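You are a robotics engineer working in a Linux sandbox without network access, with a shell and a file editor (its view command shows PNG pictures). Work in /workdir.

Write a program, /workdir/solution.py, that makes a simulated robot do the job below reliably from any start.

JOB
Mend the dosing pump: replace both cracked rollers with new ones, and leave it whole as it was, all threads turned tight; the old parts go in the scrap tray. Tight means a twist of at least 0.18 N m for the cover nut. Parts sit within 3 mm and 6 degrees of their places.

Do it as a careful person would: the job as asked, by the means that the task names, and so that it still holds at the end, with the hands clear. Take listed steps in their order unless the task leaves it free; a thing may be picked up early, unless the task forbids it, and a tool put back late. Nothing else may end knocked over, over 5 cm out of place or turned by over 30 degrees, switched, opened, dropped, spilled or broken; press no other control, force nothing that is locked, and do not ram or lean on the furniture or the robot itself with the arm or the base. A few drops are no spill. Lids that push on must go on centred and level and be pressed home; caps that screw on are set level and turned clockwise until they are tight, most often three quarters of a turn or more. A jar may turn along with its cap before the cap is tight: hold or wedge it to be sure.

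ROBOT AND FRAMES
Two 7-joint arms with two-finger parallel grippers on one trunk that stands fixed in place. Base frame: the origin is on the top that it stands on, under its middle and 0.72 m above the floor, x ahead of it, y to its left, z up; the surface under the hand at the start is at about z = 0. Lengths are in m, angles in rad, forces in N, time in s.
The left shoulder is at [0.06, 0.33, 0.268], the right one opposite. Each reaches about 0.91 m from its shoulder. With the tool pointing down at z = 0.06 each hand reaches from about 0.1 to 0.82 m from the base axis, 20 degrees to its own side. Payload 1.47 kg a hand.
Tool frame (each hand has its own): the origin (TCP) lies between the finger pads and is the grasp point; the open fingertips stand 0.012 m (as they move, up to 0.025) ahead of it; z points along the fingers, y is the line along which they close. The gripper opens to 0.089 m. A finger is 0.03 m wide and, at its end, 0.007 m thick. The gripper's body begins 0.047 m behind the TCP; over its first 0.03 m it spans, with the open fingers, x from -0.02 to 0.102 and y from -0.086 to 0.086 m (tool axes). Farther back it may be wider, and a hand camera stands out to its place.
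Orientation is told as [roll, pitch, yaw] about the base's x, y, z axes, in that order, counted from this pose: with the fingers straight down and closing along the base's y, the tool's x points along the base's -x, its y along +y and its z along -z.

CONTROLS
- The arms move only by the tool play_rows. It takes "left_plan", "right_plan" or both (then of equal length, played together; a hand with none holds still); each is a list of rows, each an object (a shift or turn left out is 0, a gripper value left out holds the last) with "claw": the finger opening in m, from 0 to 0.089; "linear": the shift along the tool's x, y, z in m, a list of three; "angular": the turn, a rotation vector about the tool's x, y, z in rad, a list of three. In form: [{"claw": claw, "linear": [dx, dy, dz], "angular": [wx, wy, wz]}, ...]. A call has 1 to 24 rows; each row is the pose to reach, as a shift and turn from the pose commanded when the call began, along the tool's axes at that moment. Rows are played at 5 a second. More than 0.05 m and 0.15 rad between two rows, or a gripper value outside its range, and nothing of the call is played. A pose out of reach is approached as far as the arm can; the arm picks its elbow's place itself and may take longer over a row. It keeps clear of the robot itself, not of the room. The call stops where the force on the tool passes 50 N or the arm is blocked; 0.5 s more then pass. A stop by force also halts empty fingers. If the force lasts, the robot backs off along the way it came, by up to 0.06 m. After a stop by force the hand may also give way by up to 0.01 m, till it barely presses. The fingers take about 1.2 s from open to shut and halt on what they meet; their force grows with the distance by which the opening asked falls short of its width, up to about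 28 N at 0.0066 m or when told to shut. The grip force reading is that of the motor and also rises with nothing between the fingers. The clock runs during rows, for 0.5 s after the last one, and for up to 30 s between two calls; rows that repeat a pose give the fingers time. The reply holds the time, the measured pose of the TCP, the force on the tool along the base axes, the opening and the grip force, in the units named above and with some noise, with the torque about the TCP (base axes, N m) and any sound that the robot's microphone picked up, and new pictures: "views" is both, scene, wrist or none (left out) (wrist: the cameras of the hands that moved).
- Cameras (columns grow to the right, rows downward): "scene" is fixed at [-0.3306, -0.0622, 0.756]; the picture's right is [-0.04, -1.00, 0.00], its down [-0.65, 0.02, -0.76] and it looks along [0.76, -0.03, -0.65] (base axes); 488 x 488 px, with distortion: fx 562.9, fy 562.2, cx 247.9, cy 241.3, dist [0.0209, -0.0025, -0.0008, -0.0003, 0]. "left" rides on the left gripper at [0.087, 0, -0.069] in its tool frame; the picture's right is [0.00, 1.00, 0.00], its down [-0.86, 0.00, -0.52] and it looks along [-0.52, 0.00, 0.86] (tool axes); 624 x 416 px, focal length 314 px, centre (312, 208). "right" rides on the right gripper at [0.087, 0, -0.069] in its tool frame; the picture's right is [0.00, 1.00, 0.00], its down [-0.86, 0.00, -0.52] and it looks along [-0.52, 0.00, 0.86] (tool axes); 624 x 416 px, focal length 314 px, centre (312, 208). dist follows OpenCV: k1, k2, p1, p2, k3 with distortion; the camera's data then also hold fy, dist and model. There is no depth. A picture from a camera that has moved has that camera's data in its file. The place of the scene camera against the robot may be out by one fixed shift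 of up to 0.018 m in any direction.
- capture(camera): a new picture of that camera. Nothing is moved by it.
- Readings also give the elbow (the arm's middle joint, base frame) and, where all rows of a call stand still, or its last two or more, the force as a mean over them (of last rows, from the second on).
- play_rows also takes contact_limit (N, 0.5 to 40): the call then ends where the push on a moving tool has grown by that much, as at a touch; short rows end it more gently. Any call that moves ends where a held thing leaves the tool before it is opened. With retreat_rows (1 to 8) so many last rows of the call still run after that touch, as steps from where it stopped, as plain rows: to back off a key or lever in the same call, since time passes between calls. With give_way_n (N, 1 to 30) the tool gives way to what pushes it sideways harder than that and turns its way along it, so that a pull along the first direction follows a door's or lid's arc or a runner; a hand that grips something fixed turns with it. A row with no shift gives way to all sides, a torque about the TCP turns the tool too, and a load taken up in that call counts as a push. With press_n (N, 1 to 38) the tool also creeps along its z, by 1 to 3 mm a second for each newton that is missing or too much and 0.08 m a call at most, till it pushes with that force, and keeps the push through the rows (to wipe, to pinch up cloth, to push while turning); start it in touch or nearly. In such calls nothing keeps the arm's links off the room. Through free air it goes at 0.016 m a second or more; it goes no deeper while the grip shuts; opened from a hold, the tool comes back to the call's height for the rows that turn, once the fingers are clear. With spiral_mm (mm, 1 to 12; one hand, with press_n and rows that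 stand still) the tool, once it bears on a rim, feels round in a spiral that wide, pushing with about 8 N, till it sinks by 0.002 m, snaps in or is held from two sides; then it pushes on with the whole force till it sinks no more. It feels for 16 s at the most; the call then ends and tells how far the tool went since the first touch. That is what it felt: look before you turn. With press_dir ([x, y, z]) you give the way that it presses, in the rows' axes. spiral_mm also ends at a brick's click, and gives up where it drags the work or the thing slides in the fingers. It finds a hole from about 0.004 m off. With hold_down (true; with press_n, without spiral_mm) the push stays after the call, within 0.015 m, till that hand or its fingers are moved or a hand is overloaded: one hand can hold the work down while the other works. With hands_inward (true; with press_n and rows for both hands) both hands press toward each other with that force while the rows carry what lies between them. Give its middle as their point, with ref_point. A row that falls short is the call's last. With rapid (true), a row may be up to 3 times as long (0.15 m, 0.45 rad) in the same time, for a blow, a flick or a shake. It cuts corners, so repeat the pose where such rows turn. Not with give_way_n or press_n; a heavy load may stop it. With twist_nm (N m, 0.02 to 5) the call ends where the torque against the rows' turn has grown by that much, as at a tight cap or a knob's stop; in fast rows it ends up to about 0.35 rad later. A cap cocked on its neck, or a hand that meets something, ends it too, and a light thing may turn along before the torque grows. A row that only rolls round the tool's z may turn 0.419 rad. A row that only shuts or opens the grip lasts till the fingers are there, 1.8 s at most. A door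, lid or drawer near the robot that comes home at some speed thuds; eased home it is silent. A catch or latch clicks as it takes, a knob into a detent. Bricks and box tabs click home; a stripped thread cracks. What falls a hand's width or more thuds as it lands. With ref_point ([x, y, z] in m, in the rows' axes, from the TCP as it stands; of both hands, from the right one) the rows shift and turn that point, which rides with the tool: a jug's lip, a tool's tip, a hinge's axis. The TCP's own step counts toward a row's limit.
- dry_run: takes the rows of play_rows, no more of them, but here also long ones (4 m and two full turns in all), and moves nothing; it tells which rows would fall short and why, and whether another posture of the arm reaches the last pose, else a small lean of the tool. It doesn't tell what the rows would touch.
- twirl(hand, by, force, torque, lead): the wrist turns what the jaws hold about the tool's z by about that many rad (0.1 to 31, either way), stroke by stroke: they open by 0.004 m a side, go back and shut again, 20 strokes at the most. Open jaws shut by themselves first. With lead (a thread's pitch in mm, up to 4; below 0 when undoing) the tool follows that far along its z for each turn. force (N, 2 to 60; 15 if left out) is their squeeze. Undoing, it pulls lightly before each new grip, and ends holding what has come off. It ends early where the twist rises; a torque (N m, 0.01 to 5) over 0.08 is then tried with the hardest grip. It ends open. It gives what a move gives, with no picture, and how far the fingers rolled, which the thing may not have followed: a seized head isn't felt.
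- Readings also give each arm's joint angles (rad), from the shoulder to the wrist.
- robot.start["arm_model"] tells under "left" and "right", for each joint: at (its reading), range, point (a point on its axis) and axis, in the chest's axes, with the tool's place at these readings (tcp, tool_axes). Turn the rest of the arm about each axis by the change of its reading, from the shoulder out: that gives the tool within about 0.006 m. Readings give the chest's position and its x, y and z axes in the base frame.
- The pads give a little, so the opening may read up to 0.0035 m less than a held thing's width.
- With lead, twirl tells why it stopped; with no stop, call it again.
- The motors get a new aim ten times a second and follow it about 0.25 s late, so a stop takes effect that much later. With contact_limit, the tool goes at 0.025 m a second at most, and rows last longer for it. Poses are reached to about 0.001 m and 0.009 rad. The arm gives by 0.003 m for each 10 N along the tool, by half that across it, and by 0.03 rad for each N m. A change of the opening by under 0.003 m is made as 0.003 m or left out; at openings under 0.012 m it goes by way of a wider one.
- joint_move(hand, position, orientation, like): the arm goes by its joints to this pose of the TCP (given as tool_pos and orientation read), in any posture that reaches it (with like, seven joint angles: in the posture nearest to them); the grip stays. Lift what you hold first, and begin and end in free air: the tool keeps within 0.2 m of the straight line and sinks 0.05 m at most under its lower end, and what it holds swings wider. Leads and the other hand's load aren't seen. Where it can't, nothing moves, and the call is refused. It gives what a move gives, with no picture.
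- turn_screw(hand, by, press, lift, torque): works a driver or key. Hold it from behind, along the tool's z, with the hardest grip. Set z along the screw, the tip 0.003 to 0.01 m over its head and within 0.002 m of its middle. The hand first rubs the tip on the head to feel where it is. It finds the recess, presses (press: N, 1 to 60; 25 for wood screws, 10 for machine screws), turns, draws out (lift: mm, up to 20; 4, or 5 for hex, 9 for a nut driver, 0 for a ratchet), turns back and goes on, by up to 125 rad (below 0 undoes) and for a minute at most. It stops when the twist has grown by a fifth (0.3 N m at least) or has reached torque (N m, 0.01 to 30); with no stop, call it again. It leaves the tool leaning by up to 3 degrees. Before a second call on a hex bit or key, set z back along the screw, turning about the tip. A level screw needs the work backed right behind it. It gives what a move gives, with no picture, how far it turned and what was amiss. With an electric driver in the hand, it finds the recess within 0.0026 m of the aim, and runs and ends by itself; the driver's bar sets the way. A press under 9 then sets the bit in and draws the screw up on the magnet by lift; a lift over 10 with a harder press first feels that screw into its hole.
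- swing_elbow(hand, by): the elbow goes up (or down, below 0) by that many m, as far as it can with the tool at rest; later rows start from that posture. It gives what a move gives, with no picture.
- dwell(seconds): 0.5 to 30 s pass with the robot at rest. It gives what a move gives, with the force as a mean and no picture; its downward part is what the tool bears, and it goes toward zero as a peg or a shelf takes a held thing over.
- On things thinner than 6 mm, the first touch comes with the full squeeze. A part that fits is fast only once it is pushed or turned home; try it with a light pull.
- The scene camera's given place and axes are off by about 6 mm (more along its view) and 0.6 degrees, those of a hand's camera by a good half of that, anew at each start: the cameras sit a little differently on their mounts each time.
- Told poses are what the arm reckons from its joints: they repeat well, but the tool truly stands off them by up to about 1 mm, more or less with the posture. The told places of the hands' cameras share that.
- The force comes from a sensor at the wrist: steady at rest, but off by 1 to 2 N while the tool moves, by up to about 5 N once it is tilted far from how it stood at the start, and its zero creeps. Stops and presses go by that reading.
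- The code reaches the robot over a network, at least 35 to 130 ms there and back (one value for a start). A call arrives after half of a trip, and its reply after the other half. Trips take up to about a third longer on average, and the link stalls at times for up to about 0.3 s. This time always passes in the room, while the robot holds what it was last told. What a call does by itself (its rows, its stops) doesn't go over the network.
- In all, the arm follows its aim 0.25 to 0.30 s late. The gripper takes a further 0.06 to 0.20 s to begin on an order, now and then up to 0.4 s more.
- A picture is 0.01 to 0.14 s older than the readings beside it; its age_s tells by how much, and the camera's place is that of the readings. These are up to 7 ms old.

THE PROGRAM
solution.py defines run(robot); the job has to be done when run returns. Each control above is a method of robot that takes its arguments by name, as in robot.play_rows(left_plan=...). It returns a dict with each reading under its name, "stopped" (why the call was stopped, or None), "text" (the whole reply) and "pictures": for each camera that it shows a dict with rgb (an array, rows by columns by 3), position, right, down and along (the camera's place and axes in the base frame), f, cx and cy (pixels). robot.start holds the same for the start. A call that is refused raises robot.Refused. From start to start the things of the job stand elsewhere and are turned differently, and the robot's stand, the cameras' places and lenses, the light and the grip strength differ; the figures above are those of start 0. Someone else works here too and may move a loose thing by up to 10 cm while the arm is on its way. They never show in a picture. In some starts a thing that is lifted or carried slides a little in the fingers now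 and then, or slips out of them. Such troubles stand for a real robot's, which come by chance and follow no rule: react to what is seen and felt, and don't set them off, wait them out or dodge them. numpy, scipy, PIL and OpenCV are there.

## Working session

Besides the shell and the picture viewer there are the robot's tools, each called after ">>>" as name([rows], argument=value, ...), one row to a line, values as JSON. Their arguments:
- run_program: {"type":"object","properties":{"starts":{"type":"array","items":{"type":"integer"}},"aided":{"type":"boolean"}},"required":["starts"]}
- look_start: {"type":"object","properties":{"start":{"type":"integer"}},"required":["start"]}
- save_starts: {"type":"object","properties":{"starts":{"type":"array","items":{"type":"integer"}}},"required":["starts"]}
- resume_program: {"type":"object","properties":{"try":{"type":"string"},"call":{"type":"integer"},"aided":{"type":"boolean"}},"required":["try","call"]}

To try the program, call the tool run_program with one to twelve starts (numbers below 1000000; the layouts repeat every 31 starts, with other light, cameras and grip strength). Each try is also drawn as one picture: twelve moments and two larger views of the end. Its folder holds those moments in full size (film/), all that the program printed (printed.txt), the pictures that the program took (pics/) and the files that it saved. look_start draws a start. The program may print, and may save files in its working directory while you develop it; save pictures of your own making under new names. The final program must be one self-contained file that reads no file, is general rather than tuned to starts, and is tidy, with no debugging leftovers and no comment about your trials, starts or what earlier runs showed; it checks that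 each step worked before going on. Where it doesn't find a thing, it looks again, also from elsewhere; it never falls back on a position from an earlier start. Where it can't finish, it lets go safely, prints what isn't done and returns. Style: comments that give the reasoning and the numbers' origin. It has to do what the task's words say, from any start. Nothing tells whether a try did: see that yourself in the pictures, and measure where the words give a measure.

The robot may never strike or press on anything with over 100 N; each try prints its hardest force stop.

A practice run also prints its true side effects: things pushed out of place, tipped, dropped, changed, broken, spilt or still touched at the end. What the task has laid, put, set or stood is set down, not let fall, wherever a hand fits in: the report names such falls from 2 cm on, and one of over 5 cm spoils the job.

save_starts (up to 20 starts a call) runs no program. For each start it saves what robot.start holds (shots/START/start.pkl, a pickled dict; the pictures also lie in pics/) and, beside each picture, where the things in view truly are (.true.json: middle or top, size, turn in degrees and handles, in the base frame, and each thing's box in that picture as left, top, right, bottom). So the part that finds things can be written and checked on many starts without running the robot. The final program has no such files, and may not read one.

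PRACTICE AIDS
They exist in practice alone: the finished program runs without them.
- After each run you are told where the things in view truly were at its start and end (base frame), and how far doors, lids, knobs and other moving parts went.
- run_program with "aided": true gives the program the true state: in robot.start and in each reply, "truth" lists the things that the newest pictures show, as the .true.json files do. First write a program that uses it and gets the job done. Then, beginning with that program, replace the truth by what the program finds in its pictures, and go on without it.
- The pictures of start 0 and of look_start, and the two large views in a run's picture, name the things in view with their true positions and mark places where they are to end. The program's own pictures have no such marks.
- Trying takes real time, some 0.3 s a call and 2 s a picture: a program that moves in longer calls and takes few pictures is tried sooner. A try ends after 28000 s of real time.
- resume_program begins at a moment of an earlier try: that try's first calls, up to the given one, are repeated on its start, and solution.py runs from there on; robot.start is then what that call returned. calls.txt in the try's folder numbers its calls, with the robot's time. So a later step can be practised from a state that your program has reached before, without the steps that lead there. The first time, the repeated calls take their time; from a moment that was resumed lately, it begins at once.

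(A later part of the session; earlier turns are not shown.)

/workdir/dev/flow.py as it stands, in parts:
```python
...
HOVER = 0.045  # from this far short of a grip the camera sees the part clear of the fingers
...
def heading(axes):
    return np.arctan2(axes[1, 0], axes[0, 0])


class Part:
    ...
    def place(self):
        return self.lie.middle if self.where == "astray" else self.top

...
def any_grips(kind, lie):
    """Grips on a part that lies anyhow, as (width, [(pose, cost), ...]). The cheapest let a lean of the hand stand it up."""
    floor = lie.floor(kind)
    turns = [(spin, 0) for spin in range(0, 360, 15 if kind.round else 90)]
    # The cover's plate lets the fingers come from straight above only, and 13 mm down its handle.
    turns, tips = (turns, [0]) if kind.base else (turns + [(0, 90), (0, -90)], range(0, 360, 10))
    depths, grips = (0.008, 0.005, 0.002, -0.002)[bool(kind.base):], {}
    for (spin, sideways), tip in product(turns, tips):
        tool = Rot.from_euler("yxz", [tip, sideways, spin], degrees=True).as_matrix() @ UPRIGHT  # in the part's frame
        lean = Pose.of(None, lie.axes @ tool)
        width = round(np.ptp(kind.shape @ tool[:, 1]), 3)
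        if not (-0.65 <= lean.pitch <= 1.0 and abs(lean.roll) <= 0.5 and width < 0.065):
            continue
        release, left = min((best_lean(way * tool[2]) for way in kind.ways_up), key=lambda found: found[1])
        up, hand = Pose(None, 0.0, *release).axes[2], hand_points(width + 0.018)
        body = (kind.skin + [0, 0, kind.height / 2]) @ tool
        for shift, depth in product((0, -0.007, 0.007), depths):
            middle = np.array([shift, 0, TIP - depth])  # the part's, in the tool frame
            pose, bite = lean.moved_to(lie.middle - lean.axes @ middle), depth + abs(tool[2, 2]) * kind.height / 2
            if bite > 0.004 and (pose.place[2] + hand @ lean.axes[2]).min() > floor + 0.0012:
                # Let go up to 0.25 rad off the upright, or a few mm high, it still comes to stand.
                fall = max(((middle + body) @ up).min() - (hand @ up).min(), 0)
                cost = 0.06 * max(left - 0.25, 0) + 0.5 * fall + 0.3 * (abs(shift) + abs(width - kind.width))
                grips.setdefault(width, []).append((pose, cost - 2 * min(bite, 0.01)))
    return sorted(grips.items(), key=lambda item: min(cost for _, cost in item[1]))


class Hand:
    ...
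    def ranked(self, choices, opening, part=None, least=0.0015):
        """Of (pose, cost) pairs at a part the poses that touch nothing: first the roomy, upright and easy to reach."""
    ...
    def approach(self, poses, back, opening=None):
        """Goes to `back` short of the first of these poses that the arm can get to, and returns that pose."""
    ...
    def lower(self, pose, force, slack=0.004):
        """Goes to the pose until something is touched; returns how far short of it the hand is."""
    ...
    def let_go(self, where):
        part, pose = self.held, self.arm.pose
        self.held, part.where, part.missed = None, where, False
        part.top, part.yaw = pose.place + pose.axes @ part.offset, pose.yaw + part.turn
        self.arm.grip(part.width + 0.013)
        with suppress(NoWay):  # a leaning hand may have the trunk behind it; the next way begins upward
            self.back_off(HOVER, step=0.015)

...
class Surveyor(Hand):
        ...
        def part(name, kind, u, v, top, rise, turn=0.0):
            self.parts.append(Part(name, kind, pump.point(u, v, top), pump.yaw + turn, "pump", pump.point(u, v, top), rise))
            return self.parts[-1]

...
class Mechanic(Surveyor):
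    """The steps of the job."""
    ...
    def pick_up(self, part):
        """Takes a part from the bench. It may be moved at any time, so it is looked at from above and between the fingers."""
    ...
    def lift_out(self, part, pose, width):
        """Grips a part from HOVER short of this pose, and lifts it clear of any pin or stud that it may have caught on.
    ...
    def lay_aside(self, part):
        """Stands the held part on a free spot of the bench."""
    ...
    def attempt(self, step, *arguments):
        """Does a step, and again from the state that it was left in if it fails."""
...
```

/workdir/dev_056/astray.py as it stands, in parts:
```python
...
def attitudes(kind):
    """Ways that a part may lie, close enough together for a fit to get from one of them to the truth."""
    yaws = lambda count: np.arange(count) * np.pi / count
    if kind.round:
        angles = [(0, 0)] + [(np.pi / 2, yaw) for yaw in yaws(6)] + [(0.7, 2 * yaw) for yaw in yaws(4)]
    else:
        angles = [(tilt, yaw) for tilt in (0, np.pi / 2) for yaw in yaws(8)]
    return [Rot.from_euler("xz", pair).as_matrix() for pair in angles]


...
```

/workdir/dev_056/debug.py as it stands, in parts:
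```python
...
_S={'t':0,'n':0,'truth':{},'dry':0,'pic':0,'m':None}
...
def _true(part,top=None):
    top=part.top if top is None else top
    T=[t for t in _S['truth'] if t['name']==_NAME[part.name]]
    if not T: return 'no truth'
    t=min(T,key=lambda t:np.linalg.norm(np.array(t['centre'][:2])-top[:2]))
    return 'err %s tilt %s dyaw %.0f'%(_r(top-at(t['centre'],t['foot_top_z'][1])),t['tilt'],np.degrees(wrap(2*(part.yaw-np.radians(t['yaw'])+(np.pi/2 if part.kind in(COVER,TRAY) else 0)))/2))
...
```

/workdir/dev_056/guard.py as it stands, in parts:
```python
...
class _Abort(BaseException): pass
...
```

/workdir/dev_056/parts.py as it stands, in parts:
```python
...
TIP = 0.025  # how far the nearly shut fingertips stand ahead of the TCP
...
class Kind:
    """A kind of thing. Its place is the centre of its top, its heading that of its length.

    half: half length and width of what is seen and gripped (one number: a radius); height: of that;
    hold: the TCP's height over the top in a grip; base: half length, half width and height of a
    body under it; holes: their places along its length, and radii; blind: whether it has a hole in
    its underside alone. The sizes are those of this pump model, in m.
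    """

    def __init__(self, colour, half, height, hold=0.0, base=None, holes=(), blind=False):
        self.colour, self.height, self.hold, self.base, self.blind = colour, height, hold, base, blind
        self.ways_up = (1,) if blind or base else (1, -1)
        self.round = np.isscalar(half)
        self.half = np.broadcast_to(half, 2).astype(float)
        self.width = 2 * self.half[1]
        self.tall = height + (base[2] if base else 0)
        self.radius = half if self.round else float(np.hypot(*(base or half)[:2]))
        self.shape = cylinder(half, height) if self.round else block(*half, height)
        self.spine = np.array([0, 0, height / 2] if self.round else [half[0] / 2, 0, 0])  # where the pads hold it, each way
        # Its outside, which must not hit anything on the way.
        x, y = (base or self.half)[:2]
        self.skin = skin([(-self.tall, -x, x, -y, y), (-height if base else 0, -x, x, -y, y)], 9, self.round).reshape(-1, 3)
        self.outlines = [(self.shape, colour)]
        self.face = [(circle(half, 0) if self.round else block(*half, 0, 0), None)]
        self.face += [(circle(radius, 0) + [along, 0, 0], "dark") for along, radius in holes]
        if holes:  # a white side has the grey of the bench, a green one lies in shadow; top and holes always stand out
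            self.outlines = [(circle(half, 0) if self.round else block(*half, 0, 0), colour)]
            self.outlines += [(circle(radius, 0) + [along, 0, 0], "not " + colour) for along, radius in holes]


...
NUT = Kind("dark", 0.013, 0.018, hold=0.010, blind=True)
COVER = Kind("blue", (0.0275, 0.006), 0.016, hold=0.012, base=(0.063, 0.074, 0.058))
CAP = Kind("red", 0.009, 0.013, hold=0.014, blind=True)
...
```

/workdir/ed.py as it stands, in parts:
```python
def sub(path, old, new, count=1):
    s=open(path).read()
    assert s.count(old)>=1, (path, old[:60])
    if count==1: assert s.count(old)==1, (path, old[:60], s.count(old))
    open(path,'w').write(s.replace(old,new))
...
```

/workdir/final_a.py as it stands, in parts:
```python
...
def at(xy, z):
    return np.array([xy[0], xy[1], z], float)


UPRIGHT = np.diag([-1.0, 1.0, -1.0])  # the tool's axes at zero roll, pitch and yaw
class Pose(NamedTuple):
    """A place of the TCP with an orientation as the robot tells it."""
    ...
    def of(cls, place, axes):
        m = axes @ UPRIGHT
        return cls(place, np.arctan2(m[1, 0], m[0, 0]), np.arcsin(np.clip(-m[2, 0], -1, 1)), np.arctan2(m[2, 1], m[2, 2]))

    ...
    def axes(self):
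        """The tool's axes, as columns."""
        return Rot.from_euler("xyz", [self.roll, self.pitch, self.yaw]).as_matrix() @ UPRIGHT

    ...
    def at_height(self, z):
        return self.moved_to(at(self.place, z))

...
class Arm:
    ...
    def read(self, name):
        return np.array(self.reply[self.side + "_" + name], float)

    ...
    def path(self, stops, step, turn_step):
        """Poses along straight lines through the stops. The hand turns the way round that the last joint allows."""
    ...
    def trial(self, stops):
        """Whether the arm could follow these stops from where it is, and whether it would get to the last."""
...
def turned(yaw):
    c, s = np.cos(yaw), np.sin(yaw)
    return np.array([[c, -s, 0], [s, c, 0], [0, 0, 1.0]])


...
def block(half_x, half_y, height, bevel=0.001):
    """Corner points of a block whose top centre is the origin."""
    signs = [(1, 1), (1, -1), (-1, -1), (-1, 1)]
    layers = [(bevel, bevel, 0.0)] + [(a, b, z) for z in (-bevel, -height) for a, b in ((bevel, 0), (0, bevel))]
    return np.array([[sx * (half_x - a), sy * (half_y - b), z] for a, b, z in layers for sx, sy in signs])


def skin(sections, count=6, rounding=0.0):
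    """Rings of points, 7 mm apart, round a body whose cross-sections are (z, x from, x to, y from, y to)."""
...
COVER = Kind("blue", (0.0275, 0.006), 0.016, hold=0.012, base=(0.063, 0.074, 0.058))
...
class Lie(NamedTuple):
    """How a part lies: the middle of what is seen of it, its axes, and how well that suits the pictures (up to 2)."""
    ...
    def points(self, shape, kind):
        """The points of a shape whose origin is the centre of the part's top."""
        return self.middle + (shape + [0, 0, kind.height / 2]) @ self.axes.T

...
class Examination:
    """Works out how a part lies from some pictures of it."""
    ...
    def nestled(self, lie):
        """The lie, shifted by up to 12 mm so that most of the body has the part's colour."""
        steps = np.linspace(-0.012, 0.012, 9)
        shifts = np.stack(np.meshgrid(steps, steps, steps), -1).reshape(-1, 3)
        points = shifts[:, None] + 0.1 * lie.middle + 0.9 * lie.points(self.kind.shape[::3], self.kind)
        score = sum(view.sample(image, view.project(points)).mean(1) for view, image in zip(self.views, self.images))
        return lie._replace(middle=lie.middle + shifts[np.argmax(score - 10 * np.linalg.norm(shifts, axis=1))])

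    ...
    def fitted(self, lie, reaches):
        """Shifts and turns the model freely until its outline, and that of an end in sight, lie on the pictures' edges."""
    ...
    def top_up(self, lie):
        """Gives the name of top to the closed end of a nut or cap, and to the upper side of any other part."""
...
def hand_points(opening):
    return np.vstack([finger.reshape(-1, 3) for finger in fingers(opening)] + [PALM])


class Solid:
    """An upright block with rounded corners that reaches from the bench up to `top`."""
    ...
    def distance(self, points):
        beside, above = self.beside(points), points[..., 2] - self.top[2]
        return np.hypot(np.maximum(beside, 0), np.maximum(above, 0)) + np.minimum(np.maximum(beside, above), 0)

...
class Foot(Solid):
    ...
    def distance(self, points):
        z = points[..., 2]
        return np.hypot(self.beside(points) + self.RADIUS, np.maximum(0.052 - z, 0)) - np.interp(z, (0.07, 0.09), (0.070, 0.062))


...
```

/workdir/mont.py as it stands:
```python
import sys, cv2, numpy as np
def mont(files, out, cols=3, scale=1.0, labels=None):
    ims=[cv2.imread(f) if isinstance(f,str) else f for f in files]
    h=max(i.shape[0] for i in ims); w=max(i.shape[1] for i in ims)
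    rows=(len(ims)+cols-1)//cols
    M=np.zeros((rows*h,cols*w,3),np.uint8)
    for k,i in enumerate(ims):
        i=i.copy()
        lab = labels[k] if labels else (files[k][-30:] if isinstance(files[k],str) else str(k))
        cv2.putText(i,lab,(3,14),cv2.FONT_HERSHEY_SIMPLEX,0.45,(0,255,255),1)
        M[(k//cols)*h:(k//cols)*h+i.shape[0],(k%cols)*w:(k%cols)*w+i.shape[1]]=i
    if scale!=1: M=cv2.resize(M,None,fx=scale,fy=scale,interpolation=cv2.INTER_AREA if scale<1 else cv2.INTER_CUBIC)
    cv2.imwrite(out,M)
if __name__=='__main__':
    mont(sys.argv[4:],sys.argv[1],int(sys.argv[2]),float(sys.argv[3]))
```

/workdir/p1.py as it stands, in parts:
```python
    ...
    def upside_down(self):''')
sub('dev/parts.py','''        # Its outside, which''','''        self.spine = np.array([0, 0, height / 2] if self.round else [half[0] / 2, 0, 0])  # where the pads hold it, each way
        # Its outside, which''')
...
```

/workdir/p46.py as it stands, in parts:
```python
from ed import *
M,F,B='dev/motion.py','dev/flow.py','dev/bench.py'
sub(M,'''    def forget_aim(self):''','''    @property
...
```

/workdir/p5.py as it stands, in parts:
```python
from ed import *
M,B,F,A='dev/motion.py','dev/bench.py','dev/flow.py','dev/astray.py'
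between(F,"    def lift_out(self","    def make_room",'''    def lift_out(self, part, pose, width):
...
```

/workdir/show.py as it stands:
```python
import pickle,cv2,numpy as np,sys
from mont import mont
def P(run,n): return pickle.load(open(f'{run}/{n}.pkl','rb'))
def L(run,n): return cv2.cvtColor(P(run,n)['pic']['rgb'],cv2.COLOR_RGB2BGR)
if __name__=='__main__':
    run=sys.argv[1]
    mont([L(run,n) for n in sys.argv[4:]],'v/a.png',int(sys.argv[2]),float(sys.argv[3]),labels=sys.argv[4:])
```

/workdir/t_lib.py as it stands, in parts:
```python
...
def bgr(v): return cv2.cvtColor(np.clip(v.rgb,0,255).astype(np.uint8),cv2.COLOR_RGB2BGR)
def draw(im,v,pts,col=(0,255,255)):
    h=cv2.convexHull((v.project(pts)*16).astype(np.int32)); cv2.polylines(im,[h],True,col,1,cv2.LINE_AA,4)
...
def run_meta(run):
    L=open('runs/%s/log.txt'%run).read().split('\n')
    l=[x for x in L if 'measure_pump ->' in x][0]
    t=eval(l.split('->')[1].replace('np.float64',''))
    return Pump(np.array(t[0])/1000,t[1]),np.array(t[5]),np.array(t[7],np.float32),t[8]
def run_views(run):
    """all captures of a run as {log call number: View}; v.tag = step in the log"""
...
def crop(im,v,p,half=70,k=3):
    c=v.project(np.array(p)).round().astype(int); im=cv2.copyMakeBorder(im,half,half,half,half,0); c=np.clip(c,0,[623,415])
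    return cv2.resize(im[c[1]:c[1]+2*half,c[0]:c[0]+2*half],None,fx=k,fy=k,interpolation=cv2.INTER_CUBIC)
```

View /workdir/v/a.png

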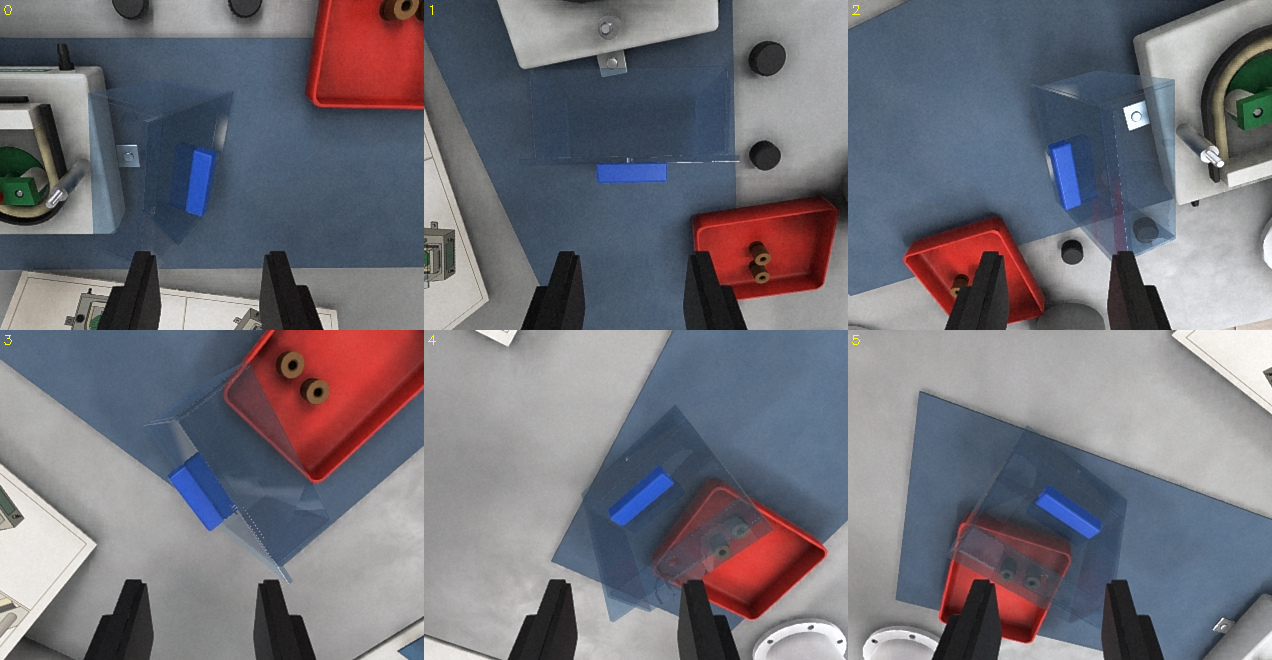

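```bash
cd /workdir; cat > t49.py <<'EOF'
exec(open('t_lib.py').read())
ims=[]
for run,ns,mid in (('053_start363',(386,389,392),(268,-86,76)),('056_start398',(302,305,308),(391,207,77)),('056_start398',(330,333,336),(346,215,84))):
    pump,V=run_views(run)
    views=[V[n] for n in ns]; ex=Examination(views,COVER); mid=np.array(mid)/1000
    res=[]
    for tilt in (0,np.pi/2,1.19,-1.19):
        rough=[ex.fitted(ex.nestled(Lie(mid,Rot.from_euler('xz',(tilt,yaw)).as_matrix())),(12,7)) for yaw in np.arange(8)*np.pi/8]
        r=max(rough,key=lambda l:l.merit); f=ex.top_up(ex.fitted(r,(6,3,3)))
        print(run,'start',round(tilt,2),'rough',round(r.merit,2),round(np.degrees(r.tilt)),'fine',round(f.merit,2),round(np.degrees(f.tilt)),(f.middle*1000).round(1),f.axes[:,2].round(2))
        res.append(f)
    f=max(res,key=lambda l:l.merit)
    for v in views:
        im=bgr(v); draw(im,v,f.points(COVER.shape,COVER)); draw(im,v,f.points(block(.063,.074,.003,0)-[0,0,.016],COVER),(0,255,0)); ims.append(crop(im,v,f.middle,110,2))
mont(ims,'v/a.png',3,0.8)
EOF
python3 t49.py
```

```text
053_start363 start 0 rough 1.1 13 fine 1.21 12 [267.9 -86.5  76.9] [-0.09 -0.18  0.98]
053_start363 start 1.57 rough 1.36 87 fine 1.43 75 [267.9 -85.7  76. ] [0.14 0.95 0.26]
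053_start363 start 1.19 rough 1.33 87 fine 1.29 74 [267.7 -86.9  81. ] [0.16 0.95 0.27]
053_start363 start -1.19 rough 1.53 63 fine 1.28 75 [267.6 -87.3  81.6] [0.17 0.95 0.26]
056_start398 start 0 rough 1.12 16 fine 1.17 23 [391.  207.3  77.6] [ 0.38 -0.1   0.92]
056_start398 start 1.57 rough 1.14 88 fine 1.35 45 [394.5 206.4  76.4] [-0.67  0.2   0.71]
056_start398 start 1.19 rough 1.39 72 fine 1.42 72 [393.7 207.4  75.2] [ 0.92 -0.26  0.31]
056_start398 start -1.19 rough 0.97 53 fine 1.56 72 [393.5 207.5  75.3] [ 0.92 -0.26  0.3 ]
056_start398 start 0 rough 1.47 18 fine 1.62 22 [345.8 215.1  83.7] [ 0.35 -0.14  0.93]
056_start398 start 1.57 rough 1.32 29 fine 1.61 22 [345.8 215.1  83.7] [ 0.35 -0.14  0.93]
056_start398 start 1.19 rough 1.6 22 fine 1.63 22 [345.8 215.1  83.7] [ 0.35 -0.14  0.93]
056_start398 start -1.19 rough 1.2 77 fine 1.39 52 [346.1 214.6  83.4] [-0.73  0.3   0.61]
```

View /workdir/v/a.png

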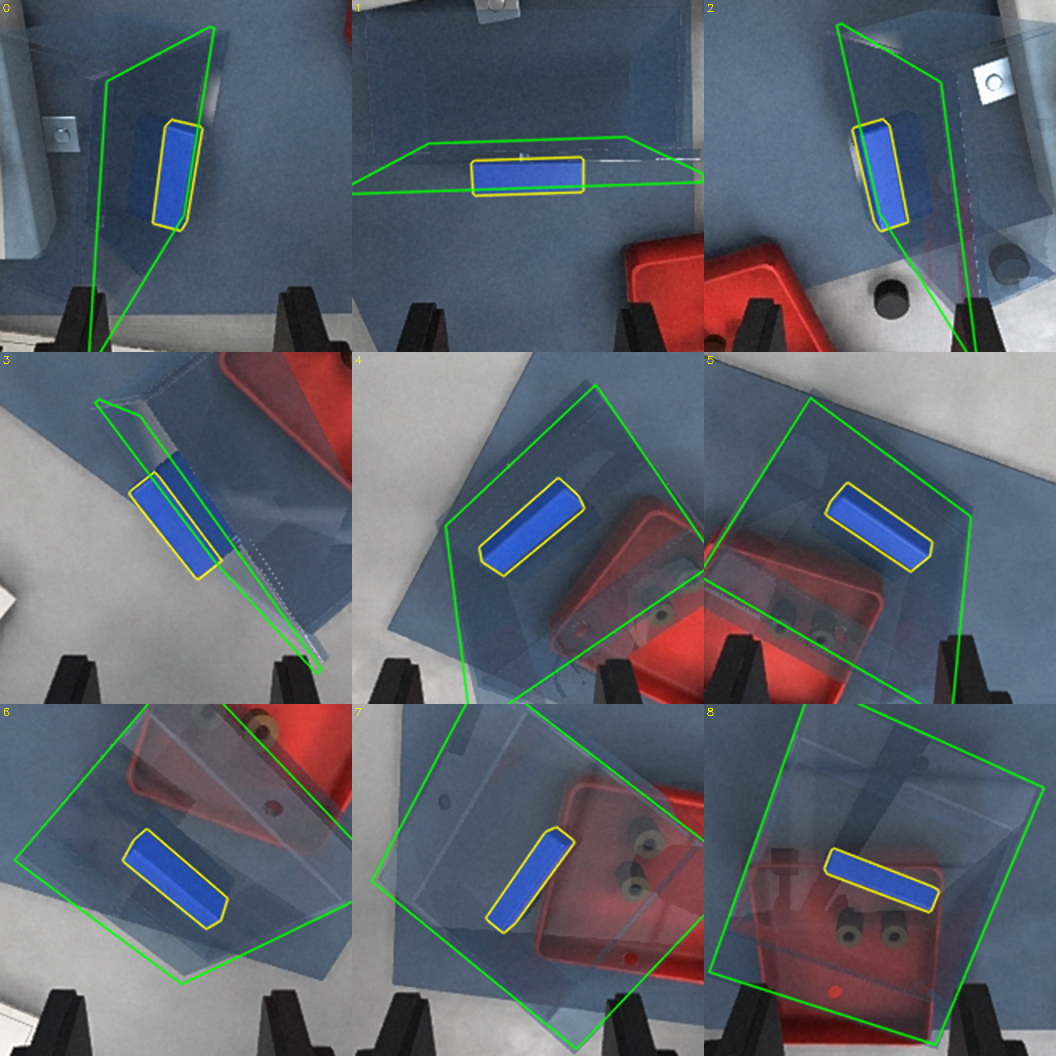

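```bash
cd /workdir; cp -r dev dev_059; cat > /tmp/e.py <<'EOF'
from ed import sub
sub('dev/parts.py','''    hold: the TCP's height over the top in a grip; base: half length, half width and height of a
    body under it; holes: their places along its length, and radii; blind: whether it has a hole in
    its underside alone. The sizes are those of this pump model, in m.
''','''    hold: the TCP's height over the top in a grip; base: half length, half width and height of a
    body under it, and the half width of its foot; holes: their places along its length, and radii;
    blind: whether it has a hole in its underside alone. The sizes are those of this pump model, in m.
''')
sub('dev/parts.py','''        x, y = (base or self.half)[:2]
        self.skin = skin([(-self.tall, -x, x, -y, y), (-height if base else 0, -x, x, -y, y)], 9, self.round).reshape(-1, 3)
''','''        x, y = (base or self.half)[:2]
        top, foot = (-height, base[3]) if base else (0, y)
        self.skin = skin([(-self.tall, -x, x, -foot, foot), (top, -x, x, -y, y)], 9, self.round).reshape(-1, 3)
''')
sub('dev/parts.py','base=(0.063, 0.074, 0.058))','base=(0.063, 0.074, 0.058, 0.052))')
sub('dev/astray.py','''    else:
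        angles = [(tilt, yaw) for tilt in (0, np.pi / 2) for yaw in yaws(8)]
''','''    else:  # on its side the cover rests on the edges of its plate and its narrower foot, at 68 degrees
        angles = [(tilt, yaw) for tilt in ((0, -1.19, 1.19) if kind.base else (0, np.pi / 2)) for yaw in yaws(8)]
''')
sub('dev/flow.py','''    turns = [(spin, 0) for spin in range(0, 360, 15 if kind.round else 90)]
    # The cover's plate lets the fingers come from straight above only, and 13 mm down its handle.
    turns, tips = (turns, [0]) if kind.base else (turns + [(0, 90), (0, -90)], range(0, 360, 10))
    depths, grips = (0.008, 0.005, 0.002, -0.002)[bool(kind.base):], {}
    for''','''    turns, grips = [(spin, 0) for spin in range(0, 360, 15 if kind.round else 90)], {}
    if not kind.base:
        turns, tips, shifts = turns + [(0, 90), (0, -90)], range(0, 360, 10), (0, -0.007, 0.007)
    elif lie.tilt < 0.8:  # the cover's handle is best taken square to its plate
        tips, shifts = [0], (0, -0.007, 0.007)
    else:  # on its side, it is taken by its ends with the fingers' corners
        tips, shifts = range(-50, 51, 10), (-0.011, -0.007, 0.007, 0.011)
    for''')
sub('dev/flow.py','''        for shift, depth in product((0, -0.007, 0.007), depths):
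            middle = np.array([shift, 0, TIP - depth])  # the part's, in the tool frame
''','''        for shift, depth in product(shifts, (0.008, 0.005, 0.002, -0.002)):
            middle = np.array([shift, 0, TIP - depth])  # the part's, in the tool frame
            if kind.base and Solid((0, 0, -kind.height / 2), 0, kind.base).distance((hand - middle) @ tool.T).min() < 0.002:
                continue
''')
EOF
python3 - <<'EOF'
import sys; sys.path.insert(0,'/workdir'); exec(open('/tmp/e.py').read())
EOF
cat > dev/side.py <<'EOF'
GUARD_N,GUARD_S=1400,2200
ROUNDS=3
_remove=Mechanic.remove
def _stage(self,part):
    """puts the standing cover on its side"""
    top,yaw=part.top.copy(),part.yaw
    mid=top-[0,0,0.008]; A=turned(yaw); tries=[]
    for k in range(60):
        spin=_RND.choice((90,270)); tip=_RND.choice((35,45)); psi=_RND.uniform(0,2*np.pi)
        tool=Rot.from_euler('yxz',[tip,0,spin],degrees=True).as_matrix()@UPRIGHT
        for shift in (-0.011,0.011):
            m=np.array([shift,0,TIP-0.002])
            if ((hand_points(0.073)-m)@tool.T)[:,2][:40].size and Solid((0,0,-.008),0,COVER.base).distance((hand_points(0.073)-m)@tool.T).min()>0.002: break
        else: continue
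        g=Pose.of(mid-A@tool@m,A@tool)
        ends=[]
        for s in (1,-1):
            B=Rot.from_euler('xz',[s*1.19,psi]).as_matrix()
            e=Pose.of(at(mid,0.0765)+0.015*at(B[:2,2],0)-B@tool@m,B@tool)
            if -0.65<e.pitch<1.0: ends.append(e)
        if not ends or not self.ranked([(g,0)],0.073,part) or not self.ranked([(ends[0],0)],0.073,part): continue
        try:
            self.approach([g],HOVER,0.073)
            if not self.arm.trial([ends[0].at_height(0.2),ends[0]])[0]: continue
        except NoWay: continue
        part.lie,part.where=Lie(mid,A),'astray'
        self.lift_out(part,g,0.055)
        e=ends[0]
        self.approach([e.at_height(e.place[2]+0.03)],0)
        self.lower(e.at_height(e.place[2]-0.005),3,0.021)
        self.let_go('lost'); print('STAGED heading',round(np.degrees(heading(e.axes[:,2:]))),'pitch',round(e.pitch,2))
        return True
    print('NOT STAGED')
def remove(self,part):
    _remove(self,part)
    if part.kind is COVER and not getattr(self,'staged',0):
        self.staged=1
        for k in range(ROUNDS):
            try:
                self.pick_up(part); self.lay_aside(part)
                _stage(self,part)
            except Failure as e: print('staging failed',e)
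            n=_S['n']; self.attempt(_remove,self,part); print('RIGHTED in',_S['n']-n,_true(part))
        if _START%2: raise _Abort()
Mechanic.remove=remove
Mechanic.tighten=lambda self,nut:None
EOF
./build.sh dev/side.py; cat > t50.py <<'EOF'
exec(open('t_lib.py').read()); exec(open('dev/flow.py').read())
for tilt in (0.1,0.38,1.19,1.3):
    lie=Lie(np.array([.3,0,.076]),Rot.from_euler('xz',[tilt,0]).as_matrix())
    for w,ch in any_grips(COVER,lie):
        ch=sorted(ch,key=lambda c:c[1])
        print(tilt,w,len(ch),[(round(p.pitch,2),round(p.roll,2),round(np.degrees(p.yaw)),round(c,4)) for p,c in ch[:8]])
EOF
python3 t50.py | sed 's/np.float64//g'
```

```text
2354 solution.py
0.1 0.012 18 [((-0.0), (0.1), 0, (-0.02)), ((-0.0), (0.1), 0, (-0.02)), ((-0.0), (-0.1), 180, (-0.02)), ((-0.0), (-0.1), 180, (-0.02)), ((-0.0), (0.1), 0, (-0.0179)), ((-0.0), (0.1), 0, (-0.0179)), ((-0.0), (0.1), 0, (-0.0179)), ((-0.0), (0.1), 0, (-0.0179))]
0.1 0.055 18 [((-0.1), (0.0), 90, (-0.0071)), ((-0.1), (0.0), 90, (-0.0071)), ((0.1), (-0.0), -90, (-0.0071)), ((0.1), (-0.0), -90, (-0.0071)), ((-0.1), (0.0), 90, (-0.005)), ((-0.1), (0.0), 90, (-0.005)), ((-0.1), (0.0), 90, (-0.005)), ((-0.1), (0.0), 90, (-0.005))]
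0.38 0.012 18 [((-0.0), (0.38), 0, (-0.02)), ((-0.0), (0.38), 0, (-0.02)), ((-0.0), (-0.38), 180, (-0.02)), ((-0.0), (-0.38), 180, (-0.02)), ((-0.0), (0.38), 0, (-0.0179)), ((-0.0), (0.38), 0, (-0.0179)), ((-0.0), (0.38), 0, (-0.0179)), ((-0.0), (0.38), 0, (-0.0179))]
0.38 0.055 18 [((-0.38), (0.0), 90, (-0.0071)), ((-0.38), (0.0), 90, (-0.0071)), ((0.38), (-0.0), -90, (-0.0071)), ((0.38), (-0.0), -90, (-0.0071)), ((-0.38), (0.0), 90, (-0.005)), ((-0.38), (0.0), 90, (-0.005)), ((-0.38), (0.0), 90, (-0.005)), ((-0.38), (0.0), 90, (-0.005))]
1.19 0.055 17 [((0.84), (-0.0), -90, (-0.004)), ((0.67), (-0.0), -90, (-0.0029)), ((0.84), (-0.0), -90, (-0.0028)), ((0.67), (-0.0), -90, (-0.0017)), ((-0.49), (0.0), 90, (-0.0001)), ((0.49), (-0.0), -90, (-0.0001)), ((-0.32), (0.0), 90, (0.0019)), ((0.32), (-0.0), -90, (0.0019))]
1.3 0.055 17 [((0.95), (-0.0), -90, (-0.004)), ((0.78), (-0.0), -90, (-0.0029)), ((0.95), (-0.0), -90, (-0.0028)), ((0.78), (-0.0), -90, (-0.0017)), ((-0.6), (0.0), 90, (-0.0001)), ((0.6), (-0.0), -90, (-0.0001)), ((-0.43), (0.0), 90, (0.0019)), ((0.43), (-0.0), -90, (0.0019))]
```

>>> run_program(starts=[405,409,415,413,423,430], aided=true)

```text
start 405: the program ran to its end; ended at 1271 s after 796 calls; force stops 0; side effects: none; picture: runs/060_start405/film.png
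truly, at the start (base frame, m): pump tube middle [0.26, -0.15, 0.063], turned -90.0 degrees; roller middle [0.179, -0.009, 0.015], turned 63.0 degrees; roller middle [0.24, 0.106, 0.015], turned -109.0 degrees; rotor bar middle [0.272, -0.15, 0.082], turned -90.0 degrees; pump cover middle [0.262, -0.15, 0.088], turned -90.0 degrees; rotor cap middle [0.272, -0.15, 0.094], turned -90.0 degrees; cover nut middle [0.262, -0.088, 0.118], turned -90.0 degrees; cover nut middle [0.262, -0.212, 0.118], turned -90.0 degrees; cracked roller middle [0.272, -0.129, 0.065], turned -90.0 degrees; cracked roller middle [0.272, -0.171, 0.065], turned -90.0 degrees; scrap top [0.255, 0.24, 0.007], turned -90.0 degrees; leaflet middle [0.553, -0.011, 0.133], turned -87.0 degrees; scrap screen middle [0.348, -0.442, 0.017], turned 1.0 degrees; scrap tray middle [0.255, 0.24, 0.018], turned -90.0 degrees
truly, at the end (base frame, m): pump tube middle [0.26, -0.15, 0.063], turned -90.0 degrees; roller middle [0.179, -0.009, 0.015], turned 63.0 degrees; roller middle [0.24, 0.106, 0.015], turned -109.0 degrees; pump cover middle [0.315, 0.432, 0.062], turned -146.0 degrees; cover nut middle [0.27, 0.005, 0.012], turned -77.0 degrees; cover nut middle [0.21, 0.05, 0.012], turned 150.0 degrees; scrap top [0.255, 0.24, 0.007], turned -90.0 degrees; pump barrel middle [0.375, 0.66, 0.049], turned -90.0 degrees; spring middle [0.3, 0.655, 0.028], turned -90.0 degrees; spring middle [0.235, 0.66, 0.028], turned -90.0 degrees; scrap tray middle [0.255, 0.24, 0.018], turned -90.0 degrees; scrap screen middle [0.35, -0.603, 0.017], turned -1.0 degrees; rinse arm middle [0.257, -0.565, 0.014], turned -90.0 degrees; wash arm middle [0.193, -0.56, 0.016], turned -90.0 degrees; scrap screen middle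 [0.348, -0.442, 0.017], turned 1.0 degrees
Trying again: the cover is not to be seen
Trying again: the cover is not to be seen
Trying again: the cover is not to be seen
Trying again: the cover is not to be seen
Trying again: the cover is not to be seen
Trying again: the cover is not to be seen
Trying again: the cover is not to be seen
Trying again: the cover is not to be seen
Stopped: the cover is not to be seen
Not done: remove cover, remove rotor cap, remove rotor bar, discard cracked roller, discard cracked roller, fit new roller, fit new roller, fit rotor bar, fit rotor cap, 
calls 796 dry 206 robot 1271 s wall 698 s elbow (0.4352, 'left', 644)

start 409: the program ran to its end; ended at 656 s after 511 calls; force stops 0; side effects: none; picture: runs/060_start409/film.png
truly, at the start (base frame, m): pump tube middle [0.361, -0.205, 0.063], turned -45.0 degrees; roller middle [0.151, -0.277, 0.012], turned -162.0 degrees; roller middle [0.184, -0.182, 0.012], turned 174.0 degrees; rotor bar middle [0.369, -0.197, 0.082], turned -45.0 degrees; pump cover middle [0.362, -0.204, 0.088], turned -45.0 degrees; rotor cap middle [0.369, -0.197, 0.094], turned -45.0 degrees; cover nut middle [0.318, -0.16, 0.118], turned -45.0 degrees; cover nut middle [0.406, -0.247, 0.118], turned -45.0 degrees; cracked roller middle [0.355, -0.182, 0.065], turned -45.0 degrees; cracked roller middle [0.384, -0.211, 0.065], turned -45.0 degrees; scrap top [0.256, -0.001, 0.007], turned 21.0 degrees; leaflet middle [0.499, 0.115, 0.133], turned -36.0 degrees; scrap screen middle [0.629, -0.349, 0.017], turned 46.0 degrees; scrap tray middle [0.256, -0.001, 0.018], turned 21.0 degrees; rinse arm middle [0.652, -0.501, 0.014], turned -45.0 degrees; wash arm middle [0.603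, -0.542, 0.016], turned -45.0 degrees
truly, at the end (base frame, m): pump tube middle [0.361, -0.205, 0.063], turned -45.0 degrees; roller middle [0.151, -0.277, 0.012], turned -162.0 degrees; roller middle [0.184, -0.182, 0.012], turned 174.0 degrees; rotor bar middle [0.369, -0.197, 0.082], turned -45.0 degrees; pump cover middle [0.018, -0.168, 0.037], turned 176.0 degrees; rotor cap middle [0.369, -0.197, 0.094], turned -45.0 degrees; cover nut middle [0.206, -0.25, 0.009], turned 148.0 degrees; cover nut middle [0.38, -0.03, 0.012], turned -10.0 degrees; cracked roller middle [0.355, -0.182, 0.065], turned -45.0 degrees; cracked roller middle [0.384, -0.211, 0.065], turned -45.0 degrees; scrap top [0.256, -0.001, 0.007], turned 21.0 degrees; scrap tray middle [0.256, -0.001, 0.018], turned 21.0 degrees; leaflet middle [0.499, 0.115, 0.133], turned -36.0 degrees
STAGED heading -175 pitch -0.58
RIGHTED in 60 err [-0.6, -1.8, -4.5] tilt 2 dyaw -1
STAGED heading 14 pitch -0.58
RIGHTED in 47 err [-1.2, -1.3, -4.5] tilt 2 dyaw -1
STAGED heading -171 pitch -0.4
RIGHTED in 124 err [-0.7, -0.5, 1.5] tilt 0 dyaw 0
GUARD ABORT
calls 511 dry 180 robot 654 s wall 430 s elbow (0.4189, 'left', 92)

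start 415: the program ran to its end; ended at 806 s after 469 calls; force stops 12, the hardest at 50 N; side effects: none; picture: runs/060_start415/film.png
truly, at the start (base frame, m): pump tube middle [0.21, -0.2, 0.063], turned -90.0 degrees; roller middle [0.358, -0.171, 0.015], turned 77.0 degrees; roller middle [0.101, -0.142, 0.012], turned 112.0 degrees; rotor bar middle [0.222, -0.2, 0.082], turned -90.0 degrees; pump cover middle [0.212, -0.2, 0.088], turned -90.0 degrees; rotor cap middle [0.222, -0.2, 0.094], turned -90.0 degrees; cover nut middle [0.212, -0.138, 0.118], turned -90.0 degrees; cover nut middle [0.212, -0.262, 0.118], turned -90.0 degrees; cracked roller middle [0.222, -0.179, 0.065], turned -90.0 degrees; scrap top [0.146, 0.055, 0.007], turned 86.0 degrees; leaflet middle [0.536, -0.01, 0.133], turned -90.0 degrees; scrap screen middle [0.298, -0.492, 0.017], turned 1.0 degrees; scrap screen middle [0.3, -0.653, 0.017], turned -1.0 degrees
truly, at the end (base frame, m): pump tube middle [0.21, -0.2, 0.063], turned -90.0 degrees; roller middle [0.358, -0.171, 0.015], turned 77.0 degrees; roller middle [0.101, -0.142, 0.012], turned 112.0 degrees; rotor bar middle [0.222, -0.2, 0.082], turned -90.0 degrees; pump cover middle [0.283, 0.204, 0.065], turned -122.0 degrees; rotor cap middle [0.222, -0.2, 0.094], turned -90.0 degrees; cover nut middle [0.155, -0.065, 0.012], turned 25.0 degrees; cover nut middle [0.344, -0.234, 0.012], turned 58.0 degrees; cracked roller middle [0.222, -0.179, 0.065], turned -90.0 degrees; cracked roller middle [0.222, -0.221, 0.065], turned -90.0 degrees; scrap top [0.146, 0.055, 0.007], turned 86.0 degrees; scrap tray middle [0.146, 0.055, 0.018], turned 86.0 degrees; leaflet middle [0.536, -0.01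, 0.133], turned -90.0 degrees; scrap screen middle [0.3, -0.653, 0.017], turned -1.0 degrees; scrap screen middle [0.298, -0.492, 0.017], turned 1.0 degrees; rinse arm middle [0.207, -0.615, 0.014], turned -90.0 degrees
Trying again: the left arm was stopped on its way
Trying again: the left arm was stopped on its way
Trying again: the left arm was stopped on its way
Trying again: the left arm was stopped on its way
Trying again: the left arm was stopped on its way
Trying again: the left arm was stopped on its way
Trying again: the left arm was stopped on its way
Trying again: the left arm was stopped on its way
Stopped: the left arm was stopped on its way
Not done: remove cover, remove rotor cap, remove rotor bar, discard cracked roller, discard cracked roller, fit new roller, fit new roller, fit rotor bar, fit rotor cap, 
calls 469 dry 129 robot 806 s wall 450 s elbow (0.3811, 'left', 126)

start 413: the program ran to its end; ended at 337 s after 190 calls; force stops 0; side effects: none; picture: runs/060_start413/film.png
truly, at the start (base frame, m): pump tube middle [0.15, 0.04, 0.063], turned 180.0 degrees; roller middle [0.32, 0.072, 0.015], turned -143.0 degrees; roller middle [0.313, 0.015, 0.015], turned -7.0 degrees; rotor bar middle [0.15, 0.028, 0.082], turned 180.0 degrees; pump cover middle [0.15, 0.038, 0.088], turned 180.0 degrees; rotor cap middle [0.15, 0.028, 0.094], turned 180.0 degrees; cover nut middle [0.212, 0.038, 0.118], turned 180.0 degrees; cover nut middle [0.088, 0.038, 0.118], turned 180.0 degrees; scrap top [0.54, 0.045, 0.007], turned 180.0 degrees; leaflet middle [0.367, -0.268, 0.134], turned 163.0 degrees; scrap tray middle [0.54, 0.045, 0.018], turned 180.0 degrees
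truly, at the end (base frame, m): pump tube middle [0.15, 0.04, 0.063], turned 180.0 degrees; roller middle [0.32, 0.072, 0.015], turned -143.0 degrees; roller middle [0.313, 0.015, 0.015], turned -7.0 degrees; rotor bar middle [0.15, 0.028, 0.082], turned 180.0 degrees; pump cover middle [0.305, 0.213, 0.063], turned 145.0 degrees; rotor cap middle [0.15, 0.028, 0.094], turned 180.0 degrees; cover nut middle [0.286, -0.045, 0.012], turned 16.0 degrees; cover nut middle [0.355, -0.035, 0.012], turned -104.0 degrees; cracked roller middle [0.17, 0.028, 0.065], turned 180.0 degrees; scrap top [0.54, 0.045, 0.007], turned 180.0 degrees; leaflet middle [0.367, -0.268, 0.134], turned 163.0 degrees; scrap tray middle [0.54, 0.045, 0.018], turned 180.0 degrees
                  ~~~~~~~~~~~~~~~~^^^^^^^^^^^^^^^^^^^^^^^^^^^^^^^^^^^^^^^
  File "solution.py", line 1902, in set_down_at
    poses = [(self.standing_pose(place, yaw), cost) for place, yaw, cost in places]
              ~~~~~~~~~~~~~~~~~~^^^^^^^^^^^^
  File "solution.py", line 1896, in standing_pose
    pose = Pose(place, yaw, *part.lean)
                             ^^^^^^^^^
AttributeError: 'NoneType' object has no attribute 'lean'
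Stopped: 'NoneType' object has no attribute 'lean'
Not done: remove cover, remove rotor cap, remove rotor bar, discard cracked roller, discard cracked roller, fit new roller, fit new roller, fit rotor bar, fit rotor cap, 
calls 190 dry 29 robot 337 s wall 205 s elbow (0.384, 'left', 10)

start 423: the program ran to its end; ended at 583 s after 331 calls; force stops 0; side effects: none; picture: runs/060_start423/film.png
truly, at the start (base frame, m): pump tube middle [0.21, -0.15, 0.063], turned -90.0 degrees; roller middle [0.312, -0.09, 0.015], turned 164.0 degrees; roller middle [0.131, -0.028, 0.015], turned -176.0 degrees; rotor bar middle [0.222, -0.15, 0.082], turned -90.0 degrees; pump cover middle [0.212, -0.15, 0.088], turned -90.0 degrees; rotor cap middle [0.222, -0.15, 0.094], turned -90.0 degrees; cover nut middle [0.212, -0.088, 0.118], turned -90.0 degrees; cover nut middle [0.212, -0.212, 0.118], turned -90.0 degrees; cracked roller middle [0.222, -0.129, 0.065], turned -90.0 degrees; scrap top [0.171, 0.168, 0.007], turned -161.0 degrees; leaflet middle [0.532, -0.06, 0.133], turned -100.0 degrees; scrap screen middle [0.298, -0.442, 0.017], turned 1.0 degrees; scrap screen middle [0.3, -0.603, 0.017], turned -1.0 degrees; rinse arm middle [0.207, -0.565, 0.014], turned -90.0 degrees; wash arm middle [0.143, -0.56, 0.016], turned -90.0 degrees; scrap tray middle [0.171, 0.168, 0.018], turned -161.0 degrees
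truly, at the end (base frame, m): pump tube middle [0.21, -0.15, 0.063], turned -90.0 degrees; roller middle [0.312, -0.09, 0.015], turned 164.0 degrees; roller middle [0.131, -0.028, 0.015], turned -176.0 degrees; rotor bar middle [0.222, -0.15, 0.082], turned -90.0 degrees; pump cover middle [0.326, 0.045, 0.04], turned -135.0 degrees; rotor cap middle [0.222, -0.15, 0.094], turned -90.0 degrees; cover nut middle [0.175, 0.024, 0.012], turned -107.0 degrees; cover nut middle [0.34, 0.18, 0.012], turned -135.0 degrees; cracked roller middle [0.222, -0.129, 0.065], turned -90.0 degrees; cracked roller middle [0.222, -0.171, 0.065], turned -90.0 degrees; scrap top [0.171, 0.168, 0.007], turned -161.0 degrees; leaflet middle [0.532, -0.06, 0.133], turned -100.0 degrees; scrap tray middle [0.171, 0.168, 0.018], turned -161.0 degrees; scrap screen middle [0.3, -0.603, 0.017], turned -1.0 degrees; rinse arm middle [0.207, -0.565, 0.014], turned -90.0 degrees; scrap screen middle [0.298, -0.442, 0.017], turned 1.0 degrees
STAGED heading 104 pitch -0.58
RIGHTED in 42 err [-0.3, -0.1, -1.5] tilt 0 dyaw 0
STAGED heading 24 pitch -0.58
RIGHTED in 39 err [-0.3, -0.2, -1.5] tilt 0 dyaw -0
STAGED heading -20 pitch -0.4
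RIGHTED in 40 err [-0.4, 0.2, -1.5] tilt 0 dyaw -0
GUARD ABORT
calls 331 dry 66 robot 583 s wall 347 s elbow (0.5011, 'left', 153)

start 430: the program ran to its end; ended at 906 s after 530 calls; force stops 0; side effects: none; picture: runs/060_start430/film.png
truly, at the start (base frame, m): pump tube middle [0.26, -0.15, 0.063], turned -90.0 degrees; roller middle [0.182, 0.07, 0.015], turned 119.0 degrees; rotor bar middle [0.272, -0.15, 0.082], turned -90.0 degrees; pump cover middle [0.262, -0.15, 0.088], turned -90.0 degrees; rotor cap middle [0.272, -0.15, 0.094], turned -90.0 degrees; cover nut middle [0.262, -0.088, 0.118], turned -90.0 degrees; cover nut middle [0.262, -0.212, 0.118], turned -90.0 degrees; cracked roller middle [0.272, -0.129, 0.065], turned -90.0 degrees; cracked roller middle [0.272, -0.171, 0.065], turned -90.0 degrees; scrap top [0.255, 0.24, 0.007], turned -90.0 degrees; leaflet middle [0.55, 0.055, 0.133], turned -90.0 degrees; scrap screen middle [0.348, -0.442, 0.017], turned 1.0 degrees
truly, at the end (base frame, m): pump tube middle [0.26, -0.15, 0.063], turned -90.0 degrees; roller middle [0.272, -0.129, 0.065], turned 58.0 degrees; roller middle [0.272, -0.171, 0.065], turned 113.0 degrees; rotor bar middle [0.272, -0.15, 0.082], turned -90.0 degrees; pump cover middle [0.262, -0.151, 0.088], turned -90.0 degrees; rotor cap middle [0.272, -0.15, 0.094], turned 129.0 degrees; cover nut middle [0.262, -0.088, 0.124], turned -57.0 degrees; cover nut middle [0.262, -0.212, 0.124], turned 71.0 degrees; cracked roller middle [0.276, 0.24, 0.019], turned -16.0 degrees; cracked roller middle [0.276, 0.211, 0.019], turned -90.0 degrees; scrap screen middle [0.348, -0.442, 0.017], turned 1.0 degrees; scrap screen middle [0.35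, -0.603, 0.017], turned -1.0 degrees; rinse arm middle [0.257, -0.565, 0.014], turned -90.0 degrees; wash arm middle [0.193, -0.56, 0.016], turned -90.0 degrees
Trying again: the nut slipped out of the fingers
STAGED heading -79 pitch -0.58
RIGHTED in 41 err [0.3, -0.8, -1.5] tilt 0 dyaw -0
STAGED heading -155 pitch -0.4
RIGHTED in 39 err [-0.3, -1.0, -1.5] tilt 0 dyaw 0
STAGED heading -64 pitch -0.58
RIGHTED in 46 err [0.6, -1.2, -1.5] tilt 0 dyaw -0
The pump is mended.
calls 530 dry 101 robot 906 s wall 553 s elbow (0.3509, 'left', 518)
```

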